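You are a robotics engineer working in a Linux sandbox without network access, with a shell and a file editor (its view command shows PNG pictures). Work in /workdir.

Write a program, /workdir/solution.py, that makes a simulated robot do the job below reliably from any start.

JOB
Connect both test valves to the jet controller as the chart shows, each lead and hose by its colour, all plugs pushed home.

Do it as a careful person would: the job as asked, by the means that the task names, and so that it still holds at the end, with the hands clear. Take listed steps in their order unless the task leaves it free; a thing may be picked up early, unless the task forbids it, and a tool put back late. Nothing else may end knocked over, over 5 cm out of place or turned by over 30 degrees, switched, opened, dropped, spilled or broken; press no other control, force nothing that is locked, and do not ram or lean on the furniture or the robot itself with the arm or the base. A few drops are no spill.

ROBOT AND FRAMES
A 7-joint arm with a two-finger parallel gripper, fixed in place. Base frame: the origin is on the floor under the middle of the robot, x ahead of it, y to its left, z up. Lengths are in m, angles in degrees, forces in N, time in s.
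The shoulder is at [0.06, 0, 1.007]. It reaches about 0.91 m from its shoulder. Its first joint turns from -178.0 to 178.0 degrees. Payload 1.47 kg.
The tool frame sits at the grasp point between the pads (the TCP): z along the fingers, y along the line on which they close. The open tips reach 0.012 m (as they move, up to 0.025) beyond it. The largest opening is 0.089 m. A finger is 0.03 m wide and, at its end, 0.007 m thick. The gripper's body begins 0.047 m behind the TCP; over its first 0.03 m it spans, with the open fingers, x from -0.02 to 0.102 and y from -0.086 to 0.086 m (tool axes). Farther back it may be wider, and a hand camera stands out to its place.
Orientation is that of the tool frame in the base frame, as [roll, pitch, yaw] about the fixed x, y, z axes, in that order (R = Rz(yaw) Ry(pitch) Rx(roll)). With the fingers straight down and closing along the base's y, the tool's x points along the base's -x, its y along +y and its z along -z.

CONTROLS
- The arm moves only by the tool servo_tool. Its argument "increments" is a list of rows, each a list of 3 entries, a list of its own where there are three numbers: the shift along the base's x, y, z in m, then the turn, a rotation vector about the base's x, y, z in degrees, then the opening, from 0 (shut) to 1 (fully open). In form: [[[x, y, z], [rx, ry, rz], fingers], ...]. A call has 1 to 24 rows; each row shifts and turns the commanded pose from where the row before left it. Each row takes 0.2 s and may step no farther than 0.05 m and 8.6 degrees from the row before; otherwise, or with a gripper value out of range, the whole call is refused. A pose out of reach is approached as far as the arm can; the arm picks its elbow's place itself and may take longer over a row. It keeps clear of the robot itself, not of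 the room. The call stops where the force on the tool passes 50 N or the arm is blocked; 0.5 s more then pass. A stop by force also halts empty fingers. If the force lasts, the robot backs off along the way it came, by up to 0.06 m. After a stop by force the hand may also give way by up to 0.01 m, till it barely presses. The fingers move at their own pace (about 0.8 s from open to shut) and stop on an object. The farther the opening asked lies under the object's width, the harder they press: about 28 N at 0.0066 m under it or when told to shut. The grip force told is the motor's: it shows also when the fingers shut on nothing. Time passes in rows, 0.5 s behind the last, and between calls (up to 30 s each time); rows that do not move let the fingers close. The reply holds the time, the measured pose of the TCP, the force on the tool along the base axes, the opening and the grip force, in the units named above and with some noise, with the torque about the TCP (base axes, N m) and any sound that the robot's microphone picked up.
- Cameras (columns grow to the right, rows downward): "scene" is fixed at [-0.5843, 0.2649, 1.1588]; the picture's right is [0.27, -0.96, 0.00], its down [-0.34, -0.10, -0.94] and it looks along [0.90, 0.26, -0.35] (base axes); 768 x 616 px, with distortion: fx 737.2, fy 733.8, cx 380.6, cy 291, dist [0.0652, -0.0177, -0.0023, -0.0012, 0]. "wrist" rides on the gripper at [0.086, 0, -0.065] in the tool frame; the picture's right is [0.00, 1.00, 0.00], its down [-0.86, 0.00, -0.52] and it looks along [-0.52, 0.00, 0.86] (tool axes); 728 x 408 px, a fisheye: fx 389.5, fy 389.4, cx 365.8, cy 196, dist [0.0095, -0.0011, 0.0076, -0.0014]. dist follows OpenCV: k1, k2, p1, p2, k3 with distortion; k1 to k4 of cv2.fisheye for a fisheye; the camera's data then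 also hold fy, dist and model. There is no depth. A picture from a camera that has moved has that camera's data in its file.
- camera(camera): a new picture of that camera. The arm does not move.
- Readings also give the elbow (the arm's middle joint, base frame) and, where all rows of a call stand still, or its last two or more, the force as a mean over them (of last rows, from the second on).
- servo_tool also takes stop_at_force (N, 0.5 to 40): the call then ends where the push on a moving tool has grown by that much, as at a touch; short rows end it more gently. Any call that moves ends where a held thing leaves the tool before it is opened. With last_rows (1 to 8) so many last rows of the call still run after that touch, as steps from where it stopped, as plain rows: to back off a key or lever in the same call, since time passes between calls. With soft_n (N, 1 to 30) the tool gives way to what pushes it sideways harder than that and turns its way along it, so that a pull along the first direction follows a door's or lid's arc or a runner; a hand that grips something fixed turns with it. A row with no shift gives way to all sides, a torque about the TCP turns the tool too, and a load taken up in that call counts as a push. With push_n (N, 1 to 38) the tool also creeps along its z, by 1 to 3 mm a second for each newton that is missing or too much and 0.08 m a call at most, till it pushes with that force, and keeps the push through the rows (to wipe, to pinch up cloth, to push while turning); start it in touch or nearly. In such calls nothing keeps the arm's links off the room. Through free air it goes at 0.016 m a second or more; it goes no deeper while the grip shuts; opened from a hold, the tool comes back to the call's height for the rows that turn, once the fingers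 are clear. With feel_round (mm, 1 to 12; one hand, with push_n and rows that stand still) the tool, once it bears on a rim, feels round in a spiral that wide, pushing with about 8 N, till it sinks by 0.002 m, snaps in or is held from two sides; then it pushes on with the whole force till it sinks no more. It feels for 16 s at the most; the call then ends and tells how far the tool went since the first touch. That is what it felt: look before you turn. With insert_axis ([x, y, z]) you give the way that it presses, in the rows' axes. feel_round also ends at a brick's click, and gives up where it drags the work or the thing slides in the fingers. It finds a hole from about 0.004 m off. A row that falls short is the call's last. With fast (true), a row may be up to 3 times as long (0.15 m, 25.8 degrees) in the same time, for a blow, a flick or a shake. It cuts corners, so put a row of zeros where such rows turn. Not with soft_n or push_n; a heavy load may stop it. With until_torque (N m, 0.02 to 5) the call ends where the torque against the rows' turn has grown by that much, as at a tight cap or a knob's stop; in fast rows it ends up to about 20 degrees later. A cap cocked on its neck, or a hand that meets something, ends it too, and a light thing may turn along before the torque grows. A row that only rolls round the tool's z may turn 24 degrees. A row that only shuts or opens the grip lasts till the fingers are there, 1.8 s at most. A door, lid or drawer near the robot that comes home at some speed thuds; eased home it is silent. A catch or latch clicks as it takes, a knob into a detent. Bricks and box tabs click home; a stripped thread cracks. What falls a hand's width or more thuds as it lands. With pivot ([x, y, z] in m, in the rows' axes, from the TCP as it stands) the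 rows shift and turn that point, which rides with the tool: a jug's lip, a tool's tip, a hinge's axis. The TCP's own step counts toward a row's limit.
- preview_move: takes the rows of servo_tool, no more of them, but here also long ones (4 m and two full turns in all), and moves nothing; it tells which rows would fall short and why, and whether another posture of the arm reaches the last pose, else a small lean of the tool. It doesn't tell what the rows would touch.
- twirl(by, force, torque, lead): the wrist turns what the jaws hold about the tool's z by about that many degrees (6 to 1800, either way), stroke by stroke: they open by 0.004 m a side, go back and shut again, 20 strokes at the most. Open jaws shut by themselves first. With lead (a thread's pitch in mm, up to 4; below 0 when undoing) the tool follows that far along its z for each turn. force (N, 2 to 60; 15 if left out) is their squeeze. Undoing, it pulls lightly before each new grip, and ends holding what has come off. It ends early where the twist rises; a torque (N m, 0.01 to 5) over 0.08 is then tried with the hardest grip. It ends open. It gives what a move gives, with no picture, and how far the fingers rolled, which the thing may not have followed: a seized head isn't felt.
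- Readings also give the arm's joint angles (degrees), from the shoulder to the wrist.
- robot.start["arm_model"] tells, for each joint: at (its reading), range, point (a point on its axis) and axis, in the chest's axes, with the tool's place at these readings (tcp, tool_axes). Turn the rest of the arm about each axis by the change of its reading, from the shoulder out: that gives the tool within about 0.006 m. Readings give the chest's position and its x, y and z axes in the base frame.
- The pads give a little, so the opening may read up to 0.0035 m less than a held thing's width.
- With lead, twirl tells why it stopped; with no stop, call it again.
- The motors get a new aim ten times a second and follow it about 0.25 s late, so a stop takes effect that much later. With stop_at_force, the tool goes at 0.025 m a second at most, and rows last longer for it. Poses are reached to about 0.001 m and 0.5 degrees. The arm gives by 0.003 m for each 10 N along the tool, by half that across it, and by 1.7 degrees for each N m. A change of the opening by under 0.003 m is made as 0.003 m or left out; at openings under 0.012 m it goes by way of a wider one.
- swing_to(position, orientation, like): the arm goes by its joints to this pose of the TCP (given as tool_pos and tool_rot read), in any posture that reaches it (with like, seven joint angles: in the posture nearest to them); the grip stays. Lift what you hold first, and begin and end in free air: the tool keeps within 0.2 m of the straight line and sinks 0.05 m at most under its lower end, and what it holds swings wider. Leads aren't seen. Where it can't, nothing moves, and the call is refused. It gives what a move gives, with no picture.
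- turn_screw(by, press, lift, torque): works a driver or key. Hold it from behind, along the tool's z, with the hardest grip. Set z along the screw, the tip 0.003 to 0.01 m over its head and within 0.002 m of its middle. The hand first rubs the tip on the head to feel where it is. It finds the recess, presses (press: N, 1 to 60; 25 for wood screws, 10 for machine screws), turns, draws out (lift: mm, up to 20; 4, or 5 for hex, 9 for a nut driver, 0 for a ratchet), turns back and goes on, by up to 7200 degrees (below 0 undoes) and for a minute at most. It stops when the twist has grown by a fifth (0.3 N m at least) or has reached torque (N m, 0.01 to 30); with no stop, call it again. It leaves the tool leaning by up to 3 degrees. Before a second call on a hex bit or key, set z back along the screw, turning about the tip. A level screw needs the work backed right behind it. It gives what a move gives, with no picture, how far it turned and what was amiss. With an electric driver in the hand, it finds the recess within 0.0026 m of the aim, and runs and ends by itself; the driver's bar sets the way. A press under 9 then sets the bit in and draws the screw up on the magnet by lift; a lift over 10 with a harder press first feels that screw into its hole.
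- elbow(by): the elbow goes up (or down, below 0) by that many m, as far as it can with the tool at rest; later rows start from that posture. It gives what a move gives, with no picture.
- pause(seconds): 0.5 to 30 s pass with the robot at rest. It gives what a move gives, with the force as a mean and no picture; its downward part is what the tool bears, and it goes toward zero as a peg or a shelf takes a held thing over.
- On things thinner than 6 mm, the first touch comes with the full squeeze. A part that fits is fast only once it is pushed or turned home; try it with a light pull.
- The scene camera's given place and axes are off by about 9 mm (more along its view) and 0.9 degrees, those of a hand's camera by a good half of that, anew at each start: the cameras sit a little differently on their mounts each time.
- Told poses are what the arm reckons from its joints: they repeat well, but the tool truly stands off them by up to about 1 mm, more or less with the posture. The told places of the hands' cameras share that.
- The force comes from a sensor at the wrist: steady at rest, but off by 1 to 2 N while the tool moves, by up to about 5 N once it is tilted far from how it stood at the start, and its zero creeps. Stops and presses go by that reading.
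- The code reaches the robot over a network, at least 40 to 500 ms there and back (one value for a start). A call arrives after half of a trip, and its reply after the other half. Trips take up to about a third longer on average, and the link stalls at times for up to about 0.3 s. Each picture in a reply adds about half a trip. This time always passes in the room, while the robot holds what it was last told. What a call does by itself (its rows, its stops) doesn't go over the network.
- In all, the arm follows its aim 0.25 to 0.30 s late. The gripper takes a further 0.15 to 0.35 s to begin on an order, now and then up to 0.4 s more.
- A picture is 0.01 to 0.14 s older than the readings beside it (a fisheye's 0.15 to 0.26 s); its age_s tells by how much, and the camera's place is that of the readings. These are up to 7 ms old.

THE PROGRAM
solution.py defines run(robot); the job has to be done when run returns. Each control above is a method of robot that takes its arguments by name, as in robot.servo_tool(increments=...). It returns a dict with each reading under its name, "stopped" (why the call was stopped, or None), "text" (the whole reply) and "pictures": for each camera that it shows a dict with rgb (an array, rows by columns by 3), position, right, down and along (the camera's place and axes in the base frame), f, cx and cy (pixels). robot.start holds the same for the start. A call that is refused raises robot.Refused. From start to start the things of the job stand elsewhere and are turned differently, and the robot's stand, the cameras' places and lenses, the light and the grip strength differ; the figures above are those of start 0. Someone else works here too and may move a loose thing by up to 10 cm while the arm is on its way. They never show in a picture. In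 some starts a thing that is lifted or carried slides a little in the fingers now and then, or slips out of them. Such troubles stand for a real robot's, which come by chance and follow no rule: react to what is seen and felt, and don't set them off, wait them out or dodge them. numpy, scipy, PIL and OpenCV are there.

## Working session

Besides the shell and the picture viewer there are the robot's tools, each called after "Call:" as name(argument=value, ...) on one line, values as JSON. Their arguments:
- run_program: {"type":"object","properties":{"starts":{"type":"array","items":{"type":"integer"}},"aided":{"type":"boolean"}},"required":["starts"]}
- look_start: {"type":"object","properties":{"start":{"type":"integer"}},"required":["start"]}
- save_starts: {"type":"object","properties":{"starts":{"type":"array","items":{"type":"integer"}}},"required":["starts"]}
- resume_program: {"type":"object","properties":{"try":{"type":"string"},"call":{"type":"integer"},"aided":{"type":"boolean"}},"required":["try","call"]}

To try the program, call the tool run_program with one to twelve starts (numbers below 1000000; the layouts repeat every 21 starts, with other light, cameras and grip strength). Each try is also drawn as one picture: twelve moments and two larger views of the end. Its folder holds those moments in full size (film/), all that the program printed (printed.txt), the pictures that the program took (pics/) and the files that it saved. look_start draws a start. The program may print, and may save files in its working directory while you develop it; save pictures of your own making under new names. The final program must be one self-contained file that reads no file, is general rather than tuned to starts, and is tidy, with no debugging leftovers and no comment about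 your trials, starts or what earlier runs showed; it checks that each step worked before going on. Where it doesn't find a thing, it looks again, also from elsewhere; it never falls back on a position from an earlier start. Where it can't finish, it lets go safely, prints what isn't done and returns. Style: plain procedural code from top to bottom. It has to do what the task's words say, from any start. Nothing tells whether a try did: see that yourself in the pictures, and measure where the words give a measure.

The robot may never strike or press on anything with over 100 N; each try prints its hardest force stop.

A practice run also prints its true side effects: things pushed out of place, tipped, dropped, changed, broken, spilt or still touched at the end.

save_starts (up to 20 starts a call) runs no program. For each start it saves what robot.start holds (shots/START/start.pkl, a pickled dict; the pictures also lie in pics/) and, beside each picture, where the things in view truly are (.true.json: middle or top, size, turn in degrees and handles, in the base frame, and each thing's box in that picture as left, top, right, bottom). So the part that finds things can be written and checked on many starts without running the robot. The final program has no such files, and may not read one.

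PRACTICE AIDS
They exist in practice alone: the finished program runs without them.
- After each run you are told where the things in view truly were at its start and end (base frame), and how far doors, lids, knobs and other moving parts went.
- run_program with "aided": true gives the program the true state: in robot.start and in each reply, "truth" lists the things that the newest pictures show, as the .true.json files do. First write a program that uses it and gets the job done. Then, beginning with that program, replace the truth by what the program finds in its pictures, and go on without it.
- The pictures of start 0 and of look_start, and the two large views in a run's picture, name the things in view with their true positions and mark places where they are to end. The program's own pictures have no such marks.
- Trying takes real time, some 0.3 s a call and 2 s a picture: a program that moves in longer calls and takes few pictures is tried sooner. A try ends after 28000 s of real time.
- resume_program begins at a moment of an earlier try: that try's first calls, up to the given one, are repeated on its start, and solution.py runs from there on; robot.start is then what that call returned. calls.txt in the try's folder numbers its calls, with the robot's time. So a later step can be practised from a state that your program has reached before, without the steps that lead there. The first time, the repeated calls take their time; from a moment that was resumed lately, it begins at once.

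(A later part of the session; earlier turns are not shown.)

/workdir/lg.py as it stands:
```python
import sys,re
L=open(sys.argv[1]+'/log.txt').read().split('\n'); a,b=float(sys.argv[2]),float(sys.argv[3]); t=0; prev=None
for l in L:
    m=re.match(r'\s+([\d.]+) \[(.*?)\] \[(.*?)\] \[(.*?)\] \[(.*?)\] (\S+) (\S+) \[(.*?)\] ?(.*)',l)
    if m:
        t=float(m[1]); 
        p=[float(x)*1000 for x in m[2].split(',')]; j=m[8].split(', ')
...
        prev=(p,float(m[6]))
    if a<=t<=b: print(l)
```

```bash
cd /workdir; python3 lg.py runs/008_start0 0 400 all | cut -c1-200
```

```text
232 321.6 545.4 803.5 r -179.7 0.0 -90.1 F -0.2 -0.2 0.0 T 0.04 -0.01 0.01 w13.7 g28.0 j7 135.5  
233 321.6 552.8 803.7 r -179.8 -0.1 -90.1 F -0.8 -3.3 1.5 T 0.05 -0.03 0.03 w13.7 g27.6 j7 136.1  
234 321.7 553.2 803.5 r -179.9 0.1 -90.2 F -0.9 -5.2 2.0 T -0.02 -0.02 0.03 w13.7 g27.9 j7 136.0  
236 321.9 553.3 803.7 r -180.0 -0.2 -89.8 F -0.2 -5.6 1.2 T -0.02 -0.01 0.0 w13.7 g28.1 j7 135.9  
237 322.0 553.8 803.6 r 179.8 -0.2 -89.9 F -0.7 -7.7 1.6 T -0.03 -0.01 0.02 w13.7 g27.8 j7 136.0  
238 321.9 554.6 803.5 r -180.0 -0.1 -90.0 F -1.8 -9.1 2.0 T -0.04 0.03 0.06 w13.7 g28.6 j7 136.1  
239 321.9 557.5 803.6 r -179.9 0.0 -90.0 F -0.4 -6.2 0.8 T -0.03 -0.01 0.01 w13.7 g27.8 j7 136.4  
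240 321.9 557.5 803.7 r -179.9 -0.1 -90.1 F -0.8 -8.2 1.7 T -0.04 -0.02 0.02 w13.7 g27.8 j7 136.4  
242 321.9 557.6 803.8 r -179.9 -0.3 -90.1 F -0.6 -9.2 0.9 T -0.09 -0.02 0.03 w13.7 g27.8 j7 136.6  
243 322.1 558.0 803.6 r 179.7 -0.1 -89.9 F -0.6 -11.1 1.2 T -0.12 -0.01 0.02 w13.7 g28.0 j7 136.1  
244 322.0 558.0 803.5 r 179.8 0.1 -90.1 F -1.1 -12.8 1.8 T -0.15 -0.01 0.04 w13.7 g27.8 j7 136.2  
245 321.9 558.2 803.3 r 179.7 0.1 -90.0 F -2.7 -15.5 3.1 T -0.14 -0.02 0.08 w13.7 g28.0 j7 136.2  
246 321.7 558.6 803.6 r -179.7 -0.4 -90.1 F -2.2 -16.9 2.5 T -0.22 0.05 0.08 w13.7 g27.8 j7 136.8  
248 321.9 558.7 803.4 r -179.9 -0.1 -89.8 F -2.1 -18.8 2.7 T -0.19 0.06 0.08 w13.7 g27.9 j7 136.4  
249 321.6 559.0 803.5 r -179.9 -0.3 -90.3 F -1.9 -19.7 3.4 T -0.23 0.03 0.07 w13.7 g27.7 j7 136.9  
250 321.7 559.3 803.5 r 180.0 -0.3 -90.3 F -1.5 -22.2 3.0 T -0.29 0.03 0.05 w13.7 g27.8 j7 136.9  
251 322.2 559.5 803.5 r 179.8 -0.3 -89.7 F -1.9 -22.8 3.0 T -0.27 0.0 0.07 w13.7 g28.1 j7 136.3  
252 321.8 559.4 803.3 r 179.9 0.1 -90.2 F -1.9 -23.8 1.7 T -0.33 0.01 0.06 w13.7 g28.0 j7 136.7  
254 321.7 559.7 803.4 r 179.9 -0.1 -90.3 F -2.3 -27.5 3.2 T -0.34 0.0 0.06 w13.7 g28.2 j7 136.9  
255 321.8 559.9 803.6 r -179.8 -0.5 -90.1 F -1.6 -28.7 2.6 T -0.4 0.05 0.05 w13.7 g27.9 j7 137.0  
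256 322.0 564.0 803.5 r 179.9 0.3 -89.8 F 0.4 -21.9 -0.6 T -0.3 -0.01 -0.03 w13.7 g28.0 j7 136.5  {'heard': 'snap', }
257 321.8 564.1 803.5 r -179.8 0.3 -90.0 F -0.4 -24.5 0.9 T -0.23 0.0 0.0 w13.7 g28.3 j7 136.8  
258 321.8 564.2 803.5 r -180.0 0.0 -90.1 F -2.0 -27.5 1.9 T -0.23 0.02 0.08 w13.7 g27.7 j7 137.1  
259 321.9 564.3 803.5 r 180.0 -0.2 -90.1 F -1.9 -28.1 1.1 T -0.28 0.0 0.08 w13.7 g27.1 j7 137.2  
260 321.9 564.4 803.5 r 180.0 -0.2 -90.1 F -1.7 -28.2 1.1 T -0.25 0.02 0.08 w13.7 g27.7 j7 137.2  
PIC 0 near
[([0.322, 0.573, 0.785], 180.0, 90)]
262 321.8 564.4 803.5 r -179.9 -0.1 -90.2 F 0.1 -25.1 -0.1 T -0.3 0.01 0.04 w13.7 g28.3 j7 137.3  
263 321.9 564.3 803.4 r 179.9 0.0 -90.0 F 0.2 -22.8 -1.0 T -0.31 -0.05 -0.03 w13.7 g28.2 j7 136.9  
264 321.8 564.3 803.4 r 180.0 0.1 -90.0 F 2.3 -17.4 -3.2 T -0.39 -0.07 -0.06 w13.7 g28.0 j7 136.9  
265 321.8 564.3 803.3 r 180.0 0.1 -90.0 F 2.2 -16.2 -2.2 T -0.42 -0.07 -0.08 w13.7 g28.0 j7 136.9  
266 321.8 564.2 803.3 r -179.9 0.3 -89.9 F 2.8 -12.1 -3.5 T -0.41 -0.09 -0.11 w13.7 g27.4 j7 136.8  
268 321.8 564.2 803.2 r -179.9 0.4 -89.9 F 3.5 -10.0 -4.3 T -0.36 -0.06 -0.12 w13.7 g28.0 j7 136.7  
269 321.8 564.2 803.3 r 180.0 0.3 -89.9 F 3.0 -7.6 -4.2 T -0.19 -0.11 -0.08 w13.7 g28.3 j7 136.7  
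270 321.8 564.3 803.4 r 180.0 0.1 -89.9 F 3.1 -4.7 -4.0 T -0.09 -0.1 -0.09 w13.7 g27.9 j7 136.8  
271 321.8 564.3 803.4 r 180.0 0.2 -89.9 F 3.5 -2.8 -4.8 T -0.1 -0.11 -0.1 w13.7 g28.0 j7 136.7  
272 321.8 564.2 803.3 r -180.0 0.4 -89.8 F 3.6 0.7 -4.7 T -0.09 -0.14 -0.13 w13.7 g28.0 j7 136.6  
274 321.7 564.2 803.3 r -179.8 0.3 -90.0 F 2.1 1.9 -3.5 T 0.02 -0.1 -0.06 w13.7 g28.0 j7 136.9  
275 321.7 564.2 803.3 r -179.8 0.4 -90.0 F 3.0 4.1 -4.3 T 0.05 -0.08 -0.07 w13.7 g27.8 j7 136.8  
276 321.9 564.1 803.3 r -180.0 0.5 -89.7 F 4.4 8.7 -4.9 T 0.12 -0.12 -0.13 w13.7 g28.1 j7 136.4  
277 322.0 564.2 803.3 r 179.9 0.4 -89.6 F 2.8 10.1 -3.9 T 0.13 -0.07 -0.09 w13.7 g28.0 j7 136.4  
278 321.8 564.3 803.6 r 179.9 -0.1 -90.1 F 2.9 11.8 -4.0 T 0.19 -0.08 -0.07 w13.7 g28.0 j7 137.1  
280 321.8 564.2 803.4 r 179.9 0.1 -90.0 F 3.2 14.8 -4.4 T 0.22 -0.07 -0.08 w13.7 g28.4 j7 136.9  
281 321.8 564.0 803.4 r 180.0 0.2 -90.0 F 3.4 16.8 -5.0 T 0.23 -0.08 -0.09 w13.7 g27.6 j7 136.8  
282 322.1 562.0 803.2 r 179.9 0.3 -89.9 F 2.7 16.0 -3.5 T 0.26 -0.04 -0.07 w13.7 g28.0 j7 136.5  
283 322.1 561.5 803.1 r 179.9 0.4 -89.9 F 2.8 16.2 -2.4 T 0.28 -0.06 -0.08 w13.7 g28.3 j7 136.4  
284 322.0 555.3 803.5 r -179.9 -0.4 -89.7 F -1.4 4.8 2.4 T 0.22 0.03 0.05 w13.7 g27.8 j7 136.5  
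286 322.0 555.3 803.5 r -179.9 -0.4 -89.7 F -1.4 5.3 2.1 T 0.21 0.03 0.05 w13.7 g27.6 j7 136.4  
PIC 1 near
[([0.322, 0.564, 0.785], -180.0, 89)]
```

```bash
cd /workdir; ls; ls src runs; cat build.sh; cat src/a_head.py src/a_zdbg.py src/b_cam.py
```

```text
__pycache__
base.py
build.sh
cam.py
dev.py
kin.py
lg.py
m1.py
m2.py
mont.py
pics
pv.py
runs
shots
solution.py
src
start0
t1.py
t2.py
t3.py
t4.py
t5.py
v
x1.py
x2.py
x3.py
xlib.py
runs:
002_start20
003_start0
004_start0
004_start1
004_start10
004_start2
004_start3
004_start4
004_start5
004_start6
004_start7
004_start8
004_start9
005_start0
005_start6
005_start9
006_start0
007_start0
008_start0

src:
a_head.py
a_zdbg.py
b_cam.py
c_sock.py
m_move.py
#!/bin/bash
# build.sh main.py [final]
cd /workdir; cat src/[a-y]_*.py $1 > solution.py
if [ "$2" = final ]; then sed -i '/#DBG$/d' solution.py; fi
python3 -m py_compile solution.py
"""Connects two test valves to the jet controller with four colour-coded leads and hoses."""
import itertools

import cv2
import numpy as np
from scipy import ndimage
from scipy.optimize import least_squares
from scipy.spatial.transform import Rotation

# The hook-up chart: each cable's two sockets, the left one first as seen from the front.
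CHART = {
    "yellow": ("VALVE A TRIG", "TRIG 1"),
    "black": ("TRIG 2", "VALVE B TRIG"),
    "blue": ("VALVE A AIR", "AIR 1"),
    "green": ("AIR 2", "VALVE B AIR"),
}

# The equipment, in m: each socket's device and place along the row of sockets.
SOCKETS = {
    "VALVE A TRIG": (0, -0.227), "VALVE A AIR": (0, -0.183),
    "TRIG 1": (1, -0.072), "TRIG 2": (1, -0.026), "AIR 1": (1, 0.026), "AIR 2": (1, 0.072),
    "VALVE B TRIG": (2, 0.183), "VALVE B AIR": (2, 0.227),
}
SOCKET_HEIGHT = 0.045
DISC_RADIUS = 0.011

# The hand, in m.
FULL_OPENING = 0.089
CAMERA_PLACE = np.array([0.0863, 0.0, -0.0649])
CAMERA_ALONG = np.array([-0.515, 0.0, 0.857])
WRIST_LENGTH = 0.247
WRIST_REACH = 0.70

# Close views of the sockets: place along the row, swing of the heading, lean, distance.
SURVEY = ((0.205, -15, 22, 0.19), (0.205, 35, 0, 0.20), (0.03, 0, 25, 0.20), (0.0, 50, 0, 0.22),
          (-0.03, 5, 0, 0.20), (-0.205, 15, 0, 0.20), (-0.205, 50, 20, 0.19))

UP = np.array([0.0, 0.0, 1.0])


# ---------------------------------------------------------------- geometry

def unit(v):
    return v / np.linalg.norm(v, axis=-1, keepdims=True)


def turn(axis, degrees):
    return Rotation.from_rotvec(np.asarray(axis, float) * degrees, degrees=True).as_matrix()


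def level(heading):
    """The level unit vector with this heading (degrees)."""
    return np.array([np.cos(np.radians(heading)), np.sin(np.radians(heading)), 0.0])


def wrap(degrees):
    return (degrees + 180.0) % 360.0 - 180.0


def hand_axes(heading, lean=0.0, roll=0.0):
    """Tool axes with the fingers down and the camera looking along the heading.

    lean swings the fingertips forward, roll swings them to the right of the heading.
    """
    ahead = level(heading)
    left = np.cross(UP, ahead)
    return turn(ahead, -roll) @ turn(left, -lean) @ np.column_stack([-ahead, left, -UP])
import pickle #DBG
DBG, PICS = [], [] #DBG
KNOWN = {'stopped', 'text', 't', 'tool_pos', 'tool_rot', 'ft_force', 'wrist_torque', 'grip_width', 'gripper_force', 'joint angles', 'elbow', "joints allow a turn about the tool's z of", 'chest position', 'chest axes', 'truth', 'pictures', 'arm_model'} #DBG
def log(*a): print(*a, file=open("log.txt", "a")) #DBG


# ---------------------------------------------------------------- the hand camera

def make_view(picture):
    """A picture with its told pose and its colours balanced on the bench top."""
    rgb = picture["rgb"].astype(np.float32)
    flat = rgb[::4, ::4].reshape(-1, 3)
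    bright = flat.sum(1)
    low, high = np.percentile(bright, [60, 90])
    white = np.median(flat[(bright >= low) & (bright <= high)], axis=0)
    u, _, vt = np.linalg.svd(np.column_stack([picture["right"], picture["down"], picture["along"]]))
    return {"image": rgb / np.maximum(white, 1.0), "told_axes": u @ vt,
            "told_place": np.asarray(picture["position"], float),
            "focal": np.array([picture["f"], picture["fy"]]),
            "centre": np.array([picture["cx"], picture["cy"]]), "dist": np.asarray(picture["dist"])}


def mounted(view, mount):
    """The view with its pose corrected by the mount's error (shift, rotation vector)."""
    return dict(view, place=view["told_place"] + view["told_axes"] @ mount[:3],
                axes=view["told_axes"] @ Rotation.from_rotvec(mount[3:]).as_matrix())


def lens_factor(view, angle):
    k, a2 = view["dist"], angle * angle
    return 1 + a2 * (k[0] + a2 * (k[1] + a2 * (k[2] + a2 * k[3])))


def project(view, points):
    q = (np.asarray(points) - view["place"]) @ view["axes"]
    off = np.hypot(q[..., 0], q[..., 1]) + 1e-12
    angle = np.arctan2(off, q[..., 2])
    return q[..., :2] * (angle * lens_factor(view, angle) / off)[..., None] * view["focal"] + view["centre"]


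def rays(view, pixels):
    xy = (np.asarray(pixels, float) - view["centre"]) / view["focal"]
    off = np.linalg.norm(xy, axis=-1, keepdims=True) + 1e-12
    angle = off
    for _ in range(5):
        angle = off / lens_factor(view, angle)
    return np.concatenate([xy / off * np.sin(angle), np.cos(angle)], -1) @ view["axes"].T


def on_plane(view, pixels, point, normal):
    d = rays(view, pixels)
    return view["place"] + d * ((point - view["place"]) @ normal / (d @ normal))[..., None]


def sample(view, points):
    """The colours at a 2-D array of points; NaN outside the picture."""
    uv = project(view, points).astype(np.float32)
    return cv2.remap(view["image"], uv[..., 0], uv[..., 1], cv2.INTER_LINEAR,
                     borderMode=cv2.BORDER_CONSTANT, borderValue=(np.nan,) * 3)
```

```bash
cd /workdir; cat src/c_sock.py src/m_move.py
```

```text
# ---------------------------------------------------------------- finding the sockets

def find_row(view, height):
    """The row of sockets from its four blue discs: (middle, heading into the sockets) or None."""
    log = np.log(cv2.GaussianBlur(view["image"], (0, 0), 0.8) + 0.03)
    offsets = np.array([at for name, (_, at) in SOCKETS.items() if "AIR" in name])
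    spots = []
    for limit in (0.3, 0.45, 0.6, 0.8):
        mask = (log[..., 2] - log[..., 0] > limit) & (log[..., 2] - log[..., 1] > 0.4 * limit)
        _, _, stats, centres = cv2.connectedComponentsWithStats(mask.astype(np.uint8))
        for (_, _, w, h, area), centre in zip(stats[1:], centres[1:]):
            if area < 10 or rays(view, centre)[2] > -0.3:
                continue
            point = on_plane(view, centre, height * UP, UP)
            size = 2 * DISC_RADIUS * view["focal"][0] / np.linalg.norm(point - view["place"])
            if 0.5 * size < max(w, h) < 1.5 * size and area > 0.35 * w * h:
                spots.append(point)
    spots = np.array(spots)
    best = (0.005, None)
    for first, last in itertools.permutations(spots, 2):
        scale = np.linalg.norm(last - first) / (offsets[-1] - offsets[0])
        if not 0.85 < scale < 1.15:
            continue
        along = unit(last - first)
        wanted = first + np.outer(offsets - offsets[0], along) * scale
        miss = np.linalg.norm(wanted[:, None] - spots, axis=2).min(1).max()
        inward = np.cross(UP, along)
        if miss < best[0] and inward @ (first - view["place"]) > 0:
            middle = view["place"] + (first - along * offsets[0] * scale - view["place"]) / scale
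            best = (miss, (middle, np.degrees(np.arctan2(inward[1], inward[0]))))
    return best[1]


def fit_disc(view, centre, inward, reach):
    """The middle of a socket's disc on its face, from the disc's rim, or None."""
    along = np.cross(inward, UP)
    angles = np.linspace(0, 2 * np.pi, 64, endpoint=False)
    ring = np.column_stack([np.cos(angles), np.sin(angles)])
    spokes = ring[:, :1] * along + ring[:, 1:] * UP
    step = 0.0002
    radii = np.arange(DISC_RADIUS - 0.004, DISC_RADIUS + 0.004, step)

    def rim_strength(middle):
        colours = np.log(sample(view, middle + spokes[:, None] * radii[:, None]) + 0.08)
        return np.linalg.norm(np.nan_to_num(ndimage.gaussian_filter1d(colours, 2.0, axis=1, order=1)), axis=2)

    # Coarse: the place where the whole rim stands out from what surrounds it.
    shifts = np.arange(-reach, reach + 1e-9, 0.0007)
    middles = (centre + shifts[:, None, None] * along + shifts[None, :, None] * UP).reshape(-1, 1, 3)
    inside = np.log(sample(view, middles + spokes[::2] * (DISC_RADIUS - 0.0015)) + 0.08)
    outside = np.log(sample(view, middles + spokes[::2] * (DISC_RADIUS + 0.0015)) + 0.08)
    jump = np.nan_to_num(inside - outside)
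    centre = middles[np.argmax(np.linalg.norm(jump.mean(1), axis=1)), 0]
    # Fine: a circle through the sharpest change along each spoke.
    for _ in range(2):
        strength = rim_strength(centre) * np.exp(-((radii - DISC_RADIUS) / 0.003) ** 2)
        strength = np.maximum(strength - 0.5 * strength.max(1, keepdims=True), 0) ** 2
        seen = strength.sum(1) > 0
        if seen.sum() < 40:
            return None
        rim = (strength[seen] @ radii) / strength[seen].sum(1)
        basis = np.column_stack([ring[seen], np.ones(seen.sum())])
        fit = least_squares(lambda x: (basis @ x - rim) * 1000, [0, 0, DISC_RADIUS],
                            loss="cauchy", f_scale=0.25, x_scale=0.001)
        centre = centre + fit.x[0] * along + fit.x[1] * UP
    if (np.abs(fit.fun) < 0.5).sum() < 40 or abs(fit.x[2] - DISC_RADIUS) > 0.0012:
        return None
    DBG.append((fit.x[2], (np.abs(fit.fun) < 0.5).sum())) #DBG
    return centre


def socket_places(row):
    """Each socket's place, from the row's heading and the three devices' origins."""
    along = np.cross(level(row["heading"]), UP)
    return {name: row["origins"][device] + along * at for name, (device, at) in SOCKETS.items()}


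def adjust(views, row):
    """Fits the row of sockets and the camera's mount to several views: (row, mount) or None."""
    x = np.concatenate([np.zeros(6), [np.radians(row["heading"])], np.ravel(row["origins"])])

    def as_row(x):
        return {"heading": np.degrees(x[6]), "origins": x[7:].reshape(3, 3)}

    def misses(x):
        places = socket_places(as_row(x))
        out = [x[:3] / 0.005, x[3:6] / 0.009, (x[9::3] - x[9::3].mean()) / 0.001]
        for view, found in zip(views, sightings):
            if found:
                view = mounted(view, x[:6])
                points = np.array([places[name] for name in found])
                scale = np.linalg.norm(points - view["place"], axis=1) / view["focal"][0] / 0.0004
                out.append(((project(view, points) - list(found.values())) * scale[:, None]).ravel())
        return np.concatenate(out)

    for reach in (0.016, 0.004):
        sightings = []
        for view in views:
            view, found = mounted(view, x[:6]), {}
            for name, place in socket_places(as_row(x)).items():
                sight = place - view["place"]
                if np.linalg.norm(sight) < 0.33 and unit(sight) @ level(np.degrees(x[6])) > 0.3:
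                    disc = fit_disc(view, place, level(np.degrees(x[6])), reach)
                    if disc is not None:
                        found[name] = project(view, disc)
            sightings.append(found)
        for device in range(3):
            if sum(any(SOCKETS[name][0] == device for name in found) for found in sightings) < 2:
                return None
        fit = least_squares(misses, x, loss="soft_l1", x_scale=0.001)
        x = fit.x
    log("adjust", np.round(x[:3] * 1000, 1), np.round(np.degrees(x[3:6]), 2), round(np.degrees(x[6]), 2), np.round(x[7:], 4), "rms", np.round(np.std(fit.fun), 2), [len(f) for f in sightings]) #DBG
    return (as_row(x), x[:6]) if np.median(np.abs(fit.fun)) < 1.5 else None


# ---------------------------------------------------------------- moving

class Trouble(Exception):
    """A step did not work; the text says which."""


def note(job, reply):
    job["reply"] = reply
    job["place"] = np.array(reply["tool_pos"])
    job["axes"] = Rotation.from_euler("xyz", reply["tool_rot"], degrees=True).as_matrix()
    log("  ", *(reply.get(k) for k in ("t", "tool_pos", "tool_rot", "ft_force", "wrist_torque", "grip_width", "gripper_force", "joint angles")), (reply["stopped"] or "")[:90], {k: v for k, v in reply.items() if k not in KNOWN}) #DBG
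    return reply


def servo(job, rows, **options):
    """Runs rows of (shift, turn) with the present grip; returns why it stopped early, or None."""
    rows = [[list(map(float, shift)), list(map(float, spin)), job["grip"]] for shift, spin in rows]
    for first in range(0, len(rows), 24):
        stopped = note(job, job["robot"].servo_tool(increments=rows[first:first + 24], **options))["stopped"]
        if stopped:
            return stopped
    return None


def still(count):
    return [(np.zeros(3), np.zeros(3))] * count


def move(job, place, angles=None, step=0.04, **options):
    """Goes straight to a place and (heading, lean, roll); headings beyond 360 are not wrapped."""
    start = np.array(job["angles"], float)
    end = start if angles is None else np.array(angles, float)
    count = int(np.ceil(max(np.linalg.norm(place - job["place"]) / step, np.abs(end - start).sum() / 7.5, 1)))
    slack = Rotation.from_matrix(job["axes"] @ hand_axes(*start).T).as_rotvec()
    count = max(count, int(np.ceil((np.abs(end - start).sum() + np.degrees(np.linalg.norm(slack))) / 8.0)))
    rows, before = [], job["axes"]
    for part in np.arange(1, count + 1) / count:
        axes = Rotation.from_rotvec(slack * (1 - part)).as_matrix() @ hand_axes(*(start + (end - start) * part))
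        rows.append(((place - job["place"]) / count, Rotation.from_matrix(axes @ before.T).as_rotvec(degrees=True)))
        before = axes
    stopped = servo(job, rows, **options)
    if stopped:
        parts = np.linspace(0, 1, 2 * count + 1)
        end = start + (end - start) * max(
            parts, key=lambda part: np.sum(hand_axes(*(start + (end - start) * part)) * job["axes"]))
    job["angles"] = end
    return stopped


def set_opening(job, width):
    job["grip"] = float(np.clip(width / FULL_OPENING, 0, 1))
    servo(job, still(2))


def look(job):
    """A new view from the hand camera, once the arm is at rest."""
    note(job, job["robot"].pause(seconds=0.5))
    reply = job["robot"].camera(camera="wrist")
    view = make_view(reply["pictures"]["wrist"])
    job["truth"] = reply.get("truth") #DBG
    PICS.append(dict(reply["pictures"]["wrist"], truth=reply.get("truth"), tool=(job["place"], job["axes"]), mount=job["mount"], tag=job.get("tag"), width=job["reply"]["grip_width"])); log("PIC", len(PICS) - 1, job.get("tag")) #DBG
    return mounted(view, job["mount"])


def roll_to_reach(job, point, heading, lean, beyond):
    """The least roll with which the arm reaches the point, which lies this far beyond the TCP."""
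    for roll in sorted(range(-36, 37, 3), key=abs):
        wrist = point - hand_axes(heading, lean, roll)[:, 2] * (beyond + WRIST_LENGTH)
        if np.linalg.norm(wrist - job["shoulder"]) < WRIST_REACH:
            return roll
    raise Trouble("a place is out of reach")


def look_at(job, target, heading, lean, distance):
    """Aims the camera at a target and takes a view."""
    roll = roll_to_reach(job, target + 0.08 * UP - 0.03 * level(heading), heading, lean, 0.0)
    axes = hand_axes(heading, lean, roll)
    move(job, target - axes @ (CAMERA_PLACE + CAMERA_ALONG * distance), (heading, lean, roll))
    return look(job)


def find_sockets(job):
    """Finds the row of sockets from above, then measures it and the camera's mount from close by."""
    for x, y in ((0.26, 0.40), (0.18, 0.45), (0.36, 0.42), (0.26, 0.30), (0.08, 0.42)):
        move(job, np.array([x, y, 1.13]), (90 if x > 0.2 else 110, 0, 0))
        found = find_row(look(job), 0.785)
        if found is None:
            continue
        middle, heading = found
        along = np.cross(level(heading), UP)
        views = [look_at(job, middle + along * at, heading + swing, lean, distance)
                 for at, swing, lean, distance in SURVEY]
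        fitted = adjust(views, {"heading": heading, "origins": np.tile(middle, (3, 1))})
        move(job, job["place"] + 0.1 * UP)
        if fitted is not None:
            job["row"], job["mount"] = fitted
            return
    raise Trouble("the sockets were not found")


def begin(robot):
    job = {"robot": robot, "grip": 1.0, "mount": np.zeros(6)}
    note(job, robot.start)
    joints = robot.start["joint angles"]
    heading = np.degrees(np.arctan2(-job["axes"][1, 0], -job["axes"][0, 0]))
    unwrapped = joints[0] + joints[2] - joints[6] + 180
    job["angles"] = np.array([unwrapped + wrap(heading - unwrapped), 0, 0])
    job["shoulder"] = np.array(robot.start["chest position"]) + robot.start["arm_model"]["point"][1]
    return job
```

```bash
cd /workdir; cat dev.py xlib.py x1.py x3.py lg.py pv.py kin.py
```

```text
import sys,glob,json,numpy as np,cv2
from cam import load
from mont import mont
def lib():
    g={'DBG':[]}
    src=''.join(open(f).read() for f in sorted(glob.glob('/workdir/src/[a-y]_*.py')))
    open('/tmp/lib_src.py','w').write(src)
    exec(compile(src,'/tmp/lib_src.py','exec'),g); g['log']=print; return g
globals().update(lib())
def V(path,mount=np.zeros(6)): return mounted(make_view(load(path.replace('.png',''))),mount)
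def show(img): return np.clip(np.nan_to_num(img)*170,0,255).astype(np.uint8)[...,::-1].copy()
def true_plugs(job,col):
    out=[]
    cab=[t for t in job["truth"] if col in t["name"] and "plug" not in t["name"]][0]
    for t in job["truth"]:
        if "plug" in t["name"] and col in t["name"]:
            c=np.array(t["centre"]); e=min(np.array(cab["corners"]),key=lambda e:np.linalg.norm(e-c))
            h=t["yaw"]-90
            if level(h)@(c-e)<0: h+=180
            az=np.degrees(np.arctan2(c[1],c[0]-.06))
            out.append((c+level(h)*.012,az+180+wrap(h-az-180)))
    return sorted(out,key=lambda p:p[1])
def settle(job,place,angles):
    for _ in range(4):
        move(job,place,angles)
        if np.linalg.norm(job["place"]-place)<0.0004: break
def scene(job): job["robot"].camera(camera="scene")
def do(job,plug,name):
    front,h=plug; a=level(h); g=front-a*.021; g[2]=0.765
    set_opening(job,0.03)
    move(job,g+0.1*UP,(h,0,0)); move(job,g+0.035*UP); job["tag"]="pre"; look(job)
    move(job,g+0.006*UP); move(job,g-0.003*UP,step=0.002,stop_at_force=3); z=job["place"][2]
    move(job,job["place"]+0.001*UP); look(job)
    set_opening(job,0); servo(job,still(3)); job["tag"]="held"; look(job)
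    beyond=job["place"][2]-(z-0.0245+0.007)
    move(job,job["place"]+0.08*UP,step=0.02); look(job); scene(job)
    S=socket_places(job["row"])[name]; n=level(job["row"]["heading"])
    roll=roll_to_reach(job,S-n*.021,job["row"]["heading"],0,beyond); ang=(job["row"]["heading"],0,roll)
    P=S-n*.021-hand_axes(*ang)[:,2]*beyond
    move(job,P-n*0.09+0.05*UP,ang,step=0.02); look(job); scene(job)
    move(job,P-n*0.045,ang,step=0.02); job["tag"]="near"; look(job)
    settle(job,P-n*0.018,ang); look(job)
    log("target",P)
    for k in range(9):
        st=servo(job,[(n*0.0025,np.zeros(3))]+still(2))
        if abs(job["reply"]["ft_force"][1])>30: break
    look(job)
    return P,n

def resume(robot,run,angles,grip):
    _,job=pickle.load(open(f"/workdir/runs/{run}/pics.pkl","rb")); job["robot"]=robot; job["angles"]=np.array(angles,float); job["grip"]=grip
    note(job,robot.pause(seconds=0.5)); return job
def save(job): pickle.dump((PICS,{k:v for k,v in job.items() if k!="robot"}),open("pics.pkl","wb"))
def true_plugs(job):
    out=[]
    for t in job["truth"]["things"] if isinstance(job["truth"],dict) else job["truth"]:
        if "plug" in t["name"]: out.append(t)
    return out
def run(robot):
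    job=begin(robot)
    try:
        job["tag"]="survey"
        find_sockets(job)
        job["tag"]="over"
        mid=job["row"]["origins"][1]
        for dx,h in((-0.15,110),(0.17,90)):
            move(job,np.array([mid[0]+dx,mid[1]-0.20,1.02]),(h,0,0)); look(job)
        log(job["truth"])
    finally:
        pickle.dump((PICS,{k:v for k,v in job.items() if k!="robot"}),open("pics.pkl","wb"))
def true_plugs(job,col):
    out=[]
    cab=[t for t in job["truth"] if col in t["name"] and "plug" not in t["name"]][0]
    for t in job["truth"]:
        if "plug" in t["name"] and col in t["name"]:
            c=np.array(t["centre"]); e=min(np.array(cab["corners"]),key=lambda e:np.linalg.norm(e-c))
            h=t["yaw"]-90
            if level(h)@(c-e)<0: h+=180
            az=np.degrees(np.arctan2(c[1],c[0]-.06))
            out.append((c+level(h)*.012,az+180+wrap(h-az-180)))
    return sorted(out,key=lambda p:p[1])
def settle(job,place,angles):
    for _ in range(4):
        move(job,place,angles)
        if np.linalg.norm(job["place"]-place)<0.0004: break
def scene(job): job["robot"].camera(camera="scene")
def do(job,plug,name):
    front,h=plug; a=level(h); g=front-a*.021; g[2]=0.765
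    set_opening(job,0.03)
    move(job,g+0.1*UP,(h,0,0)); move(job,g+0.035*UP); job["tag"]="pre"; look(job)
    move(job,g+0.006*UP); move(job,g-0.003*UP,step=0.002,stop_at_force=3); z=job["place"][2]
    move(job,job["place"]+0.001*UP); look(job)
    set_opening(job,0); servo(job,still(3)); job["tag"]="held"; look(job)
    beyond=job["place"][2]-(z-0.0245+0.007)
    move(job,job["place"]+0.08*UP,step=0.02); look(job); scene(job)
    S=socket_places(job["row"])[name]; n=level(job["row"]["heading"])
    roll=roll_to_reach(job,S-n*.021,job["row"]["heading"],0,beyond); ang=(job["row"]["heading"],0,roll)
    P=S-n*.021-hand_axes(*ang)[:,2]*beyond
    move(job,P-n*0.09+0.05*UP,ang,step=0.02); look(job); scene(job)
    move(job,P-n*0.045,ang,step=0.02); job["tag"]="near"; look(job)
    settle(job,P-n*0.018,ang); look(job)
    log("target",P)
    for k in range(9):
        st=servo(job,[(n*0.0025,np.zeros(3))]+still(2))
        if abs(job["reply"]["ft_force"][1])>30: break
    look(job)
    return P,n

def resume(robot,run,angles,grip):
    _,job=pickle.load(open(f"/workdir/runs/{run}/pics.pkl","rb")); job["robot"]=robot; job["angles"]=np.array(angles,float); job["grip"]=grip
    note(job,robot.pause(seconds=0.5)); return job
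def save(job): pickle.dump((PICS,{k:v for k,v in job.items() if k!="robot"}),open("pics.pkl","wb"))
def tp(job):
    look(job); log([ (t["centre"],t["yaw"],t["tilt"]) for t in job["truth"] if t["name"]=="green hose plug" and t["centre"][2]>.77])
def run(robot):
    job=resume(robot,"006_start0",(90,0,0),0.0); n=level(90); R0=hand_axes(90)
    p0=job["place"].copy()
    servo(job,[(n*0.003,np.zeros(3))]*3+still(2))
    for k in range(22):
        F=np.array(job["reply"]["mean force"]); lat=F-n*(F@n)
        rv=Rotation.from_matrix(R0@job["axes"].T).as_rotvec(degrees=True)
        st=servo(job,[(n*0.0012+lat*0.00015,rv*0.7)]+still(2))
        if abs(job["reply"]["ft_force"][1])>30: break
    tp(job)
    for k in range(20):
        F=np.array(job["reply"]["mean force"]); lat=F-n*(F@n)
        rv=Rotation.from_matrix(R0@job["axes"].T).as_rotvec(degrees=True)
        st=servo(job,[(-n*0.0015+lat*0.00015,rv*0.7)]+still(2))
        if job["place"][1]<0.549 or F[1]>28: break
    tp(job)
    save(job)
import sys,re
L=open(sys.argv[1]+'/log.txt').read().split('\n'); a,b=float(sys.argv[2]),float(sys.argv[3]); t=0; prev=None
for l in L:
    m=re.match(r'\s+([\d.]+) \[(.*?)\] \[(.*?)\] \[(.*?)\] \[(.*?)\] (\S+) (\S+) \[(.*?)\] ?(.*)',l)
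    if m:
        t=float(m[1]); 
        p=[float(x)*1000 for x in m[2].split(',')]; j=m[8].split(', ')
        ex=re.sub(r"'mean force': \[.*?\],? ?|'stops so far': '.*?',? ?|'stopped in row.*?[\"'][,}]",'',m[9]).replace('{}','').replace('stopped in row','STOP')[:150]
        l=f"{t:.0f} {p[0]:.1f} {p[1]:.1f} {p[2]:.1f} r {m[3].replace(',','')} F {m[4].replace(',','')} T {m[5].replace(',','')} w{float(m[6])*1000:.1f} g{m[7]} j7 {j[6]} {ex}"
        if prev and max(abs(x-y) for x,y in zip(p,prev[0]))<.25 and abs(float(m[6])-prev[1])<.0003 and not ex.strip() and len(sys.argv)<5: continue
        prev=(p,float(m[6]))
    if a<=t<=b: print(l)
import sys,pickle,cv2
from mont import mont
P,job=pickle.load(open(sys.argv[1]+'/pics.pkl','rb')); ims=[]
for k in sys.argv[4:]:
    a=P[int(k)]['rgb'][...,::-1].copy(); a=cv2.convertScaleAbs(a,alpha=1.4); cv2.putText(a,k+' '+str(P[int(k)]['tag']),(5,20),0,.7,(0,0,255),2); ims.append(a)
mont(ims,'v/a.png',int(sys.argv[2]),float(sys.argv[3]))
import numpy as np, pickle
from scipy.spatial.transform import Rotation as Rot
s=pickle.load(open('shots/0/start.pkl','rb')); M=s['arm_model']; CH=np.array(s['chest position'])
def fk(q):
    R=np.eye(3); t=np.zeros(3); ax=[];pt=[]
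    for a,p,d in zip(np.array(M['axis']),np.array(M['point']),np.radians(np.array(q)-M['at'])):
        ax.append(R@a); pt.append(R@p+t+CH)
        Q=Rot.from_rotvec(a/np.linalg.norm(a)*d).as_matrix(); t=t+R@(p-Q@p); R=R@Q
    return R@M['tcp']+t+CH, R@np.array(M['tool_axes']).T, np.array(ax), np.array(pt)
def ik(q,p,R,j3=None):
    q=np.array(q,float)
    for it in range(100):
        x,Q,ax,pt=fk(q); e=np.r_[p-x,Rot.from_matrix(R@Q.T).as_rotvec()*.3]
        J=np.vstack([np.cross(ax,x-pt).T,ax.T*.3])
        if j3 is not None: J=np.vstack([J,[0,0,.1,0,0,0,0]]); e=np.r_[e,np.radians(j3-q[2])*.1]
        dq=J.T@np.linalg.solve(J@J.T+1e-4*np.eye(len(e)),e); dq*=min(1,.2/np.abs(dq).max()); q+=np.degrees(dq)
        if np.abs(e).max()<1e-5: break
    return q,np.abs(e).max()
if __name__=='__main__':
    from base import down
    print(fk([81.9, 23.0, 7.8, 116.7, -4.9, 40.5, 92.8])[0], fk([44.8, 7.6, 22.3, 132.3, 13.4, 23.1, 144.7])[0])
    for x,y in ((0.05,.56),(.2,.56),(.35,.56),(.48,.565),(.6,.52)):
        for roll in (0,15,25,35,45):
            R=Rot.from_euler('y',-roll,degrees=True).as_matrix()@down(-90)
            o=''
            for j3 in (0,-20,-40,-60,-80):
                q,e=ik([60,30,0,100,0,50,-170],np.array([x,y,.785])-R[:,2]*.018,R,j3); o+=f'| j4 {q[3]:.0f} j5 {q[4]:.0f} j6 {q[5]:.0f} j7 {q[6]:.0f} ' if e<1e-3 else '| --- '
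            print(x,roll,o)
```

```bash
cd /workdir; cat shots/0/pics/*scene*.true.json | head -c 5000; ls shots/0 shots/0/pics; cat cam.py mont.py; ls runs/004_start0 runs/004_start0/pics
```

```text
{"time_s": 0.0, "things": [{"name": "blue air hose", "centre": [0.123, 0.517, 0.743], "corners": [[0.347, 0.531, 0.747], [0.347, 0.531, 0.747], [-0.101, 0.514, 0.747], [-0.101, 0.514, 0.747]], "top_z": 0.747, "box": [250, 332, 375, 532]}, {"name": "blue hose plug", "centre": [-0.125, 0.514, 0.747], "size": [0.014, 0.014, 0.052], "yaw": 90.0, "tilt": 90, "foot_top_z": [0.74, 0.754], "box": [217, 528, 252, 574]}, {"name": "blue hose plug", "centre": [0.371, 0.534, 0.747], "size": [0.014, 0.014, 0.052], "yaw": 97.0, "tilt": 90, "foot_top_z": [0.74, 0.754], "box": [370, 319, 382, 335]}, {"name": "black trigger lead", "centre": [0.239, 0.401, 0.743], "corners": [[0.445, 0.42, 0.747], [0.445, 0.42, 0.747], [0.035, 0.379, 0.747], [0.035, 0.379, 0.747]], "top_z": 0.747, "box": [432, 316, 464, 468]}, {"name": "black plug", "centre": [0.011, 0.377, 0.747], "size": [0.014, 0.014, 0.052], "yaw": 96.0, "tilt": 90, "foot_top_z": [0.74, 0.754], "box": [422, 465, 440, 500]}, {"name": "black plug", "centre": [0.469, 0.422, 0.747], "size": [0.014, 0.014, 0.052], "yaw": 96.0, "tilt": 90, "foot_top_z": [0.74, 0.754], "box": [459, 304, 469, 318]}, {"name": "green air hose", "centre": [0.323, 0.494, 0.743], "corners": [[0.512, 0.495, 0.747], [0.512, 0.495, 0.747], [0.135, 0.492, 0.747], [0.135, 0.492, 0.747]], "top_z": 0.747, "box": [357, 296, 424, 407]}, {"name": "green hose plug", "centre": [0.111, 0.493, 0.747], "size": [0.014, 0.014, 0.052], "yaw": 88.0, "tilt": 90, "foot_top_z": [0.74, 0.754], "box": [337, 404, 358, 429]}, {"name": "green hose plug", "centre": [0.536, 0.496, 0.747], "size":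 [0.014, 0.014, 0.052], "yaw": -90.0, "tilt": 90, "foot_top_z": [0.74, 0.754], "box": [421, 286, 432, 299]}, {"name": "yellow trigger lead", "centre": [0.261, 0.548, 0.743], "corners": [[0.431, 0.547, 0.747], [0.431, 0.547, 0.747], [0.091, 0.544, 0.747], [0.091, 0.544, 0.747]], "top_z": 0.747, "box": [300, 310, 380, 419]}, {"name": "yellow plug", "centre": [0.067, 0.544, 0.747], "size": [0.014, 0.014, 0.052], "yaw": 91.0, "tilt": 90, "foot_top_z": [0.74, 0.754], "box": [279, 416, 301, 444]}, {"name": "yellow plug", "centre": [0.455, 0.547, 0.747], "size": [0.014, 0.014, 0.052], "yaw": 91.0, "tilt": 90, "foot_top_z": [0.74, 0.754], "box": [376, 299, 389, 314]}]}shots/0:
pics
start.pkl

shots/0/pics:
000_scene.json
000_scene.png
000_scene.true.json
000_wrist.json
000_wrist.png
000_wrist.true.json
import numpy as np, cv2, json
def load(path):
    d=json.load(open(path+'.json')); d['rgb']=cv2.imread(path+'.png')[...,::-1].copy()
    for k in ('position','right','down','along','dist'): d[k]=np.array(d[k],float)
    return d
def axes(p):
    R=np.column_stack([p['right'],p['down'],p['along']]); u,_,vt=np.linalg.svd(R); return u@vt
def project(p,X,R=None,C=None):
    R=axes(p) if R is None else R; C=p['position'] if C is None else C
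    q=(np.asarray(X,float)-C)@R
    if p['model']=='fisheye':
        r=np.hypot(q[...,0],q[...,1])+1e-12; t=np.arctan2(r,q[...,2]); k=p['dist']; t2=t*t
        s=t*(1+t2*(k[0]+t2*(k[1]+t2*(k[2]+t2*k[3]))))/r
        return np.stack([p['f']*q[...,0]*s+p['cx'],p['fy']*q[...,1]*s+p['cy']],-1)
    x=q[...,0]/q[...,2]; y=q[...,1]/q[...,2]; k=p['dist']; r2=x*x+y*y; s=1+r2*(k[0]+r2*(k[1]+r2*k[4]))
    return np.stack([p['f']*(x*s+2*k[2]*x*y+k[3]*(r2+2*x*x))+p['cx'],p['fy']*(y*s+k[2]*(r2+2*y*y)+2*k[3]*x*y)+p['cy']],-1)
def ray(p,uv,R=None):
    R=axes(p) if R is None else R
    uv=np.asarray(uv,float); x=(uv[...,0]-p['cx'])/p['f']; y=(uv[...,1]-p['cy'])/p['fy']; k=p['dist']
    if p['model']=='fisheye':
        td=np.hypot(x,y)+1e-12; t=td.copy()
        for _ in range(6): t2=t*t; t=td/(1+t2*(k[0]+t2*(k[1]+t2*(k[2]+t2*k[3]))))
        d=np.stack([x/td*np.sin(t),y/td*np.sin(t),np.cos(t)],-1)
    else:
        u=cv2.undistortPoints(np.stack([x,y],-1).reshape(-1,1,2),np.eye(3),k).reshape(uv.shape)
        d=np.concatenate([u,np.ones(uv.shape[:-1]+(1,))],-1); d/=np.linalg.norm(d,axis=-1,keepdims=True)
    return d@R.T
def tri(Cs,ds):
    A=sum(np.eye(3)-np.outer(d,d) for d in ds); b=sum((np.eye(3)-np.outer(d,d))@c for c,d in zip(Cs,ds)); return np.linalg.solve(A,b)
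import sys,cv2,numpy as np
def mont(files,out,cols=2,scale=1.0,rot=False):
    ims=[]
    for f in files:
        a=cv2.imread(f) if isinstance(f,str) else f
        if rot: a=a[::-1,::-1].copy()
        if scale!=1: a=cv2.resize(a,None,fx=scale,fy=scale,interpolation=cv2.INTER_AREA if scale<1 else cv2.INTER_CUBIC)
        if isinstance(f,str): cv2.putText(a,f.split('/')[-1][:9],(5,20),0,.6,(0,0,255),2)
        ims.append(a)
    h=max(a.shape[0] for a in ims); w=max(a.shape[1] for a in ims)
    rows=(len(ims)+cols-1)//cols
    o=np.zeros((rows*h,cols*w,3),np.uint8)
    for i,a in enumerate(ims): o[i//cols*h:i//cols*h+a.shape[0],i%cols*w:i%cols*w+a.shape[1]]=a
    cv2.imwrite(out,o)
if __name__=='__main__':
    mont(sys.argv[4:],sys.argv[1],int(sys.argv[2]),float(sys.argv[3]))
runs/004_start0:
calls.txt
film
film.png
pics
printed.txt
solution.py

runs/004_start0/pics:
000_scene.json
000_scene.png
000_wrist.json
000_wrist.png
006_wrist.json
006_wrist.png
009_wrist.json
009_wrist.png
011_wrist.json
011_wrist.png
```

View /workdir/start0/pics/000_scene.png

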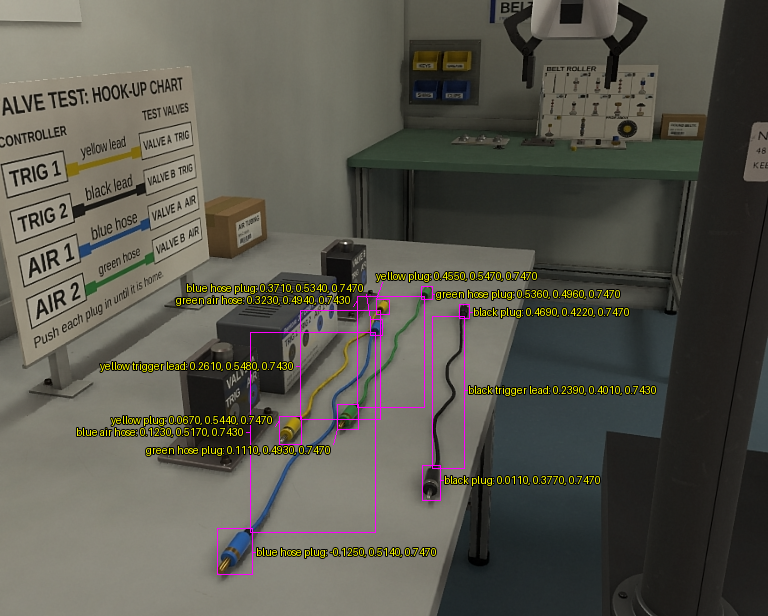

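```bash
cd /workdir; python3 pv.py runs/005_start0 2 1.0 0 1 2 3 6 7 8 9; ls runs/002_start20 runs/002_start20/pics
```

```text
runs/002_start20:
pics

runs/002_start20/pics:
000_scene.json
000_scene.png
000_wrist.json
000_wrist.png
```

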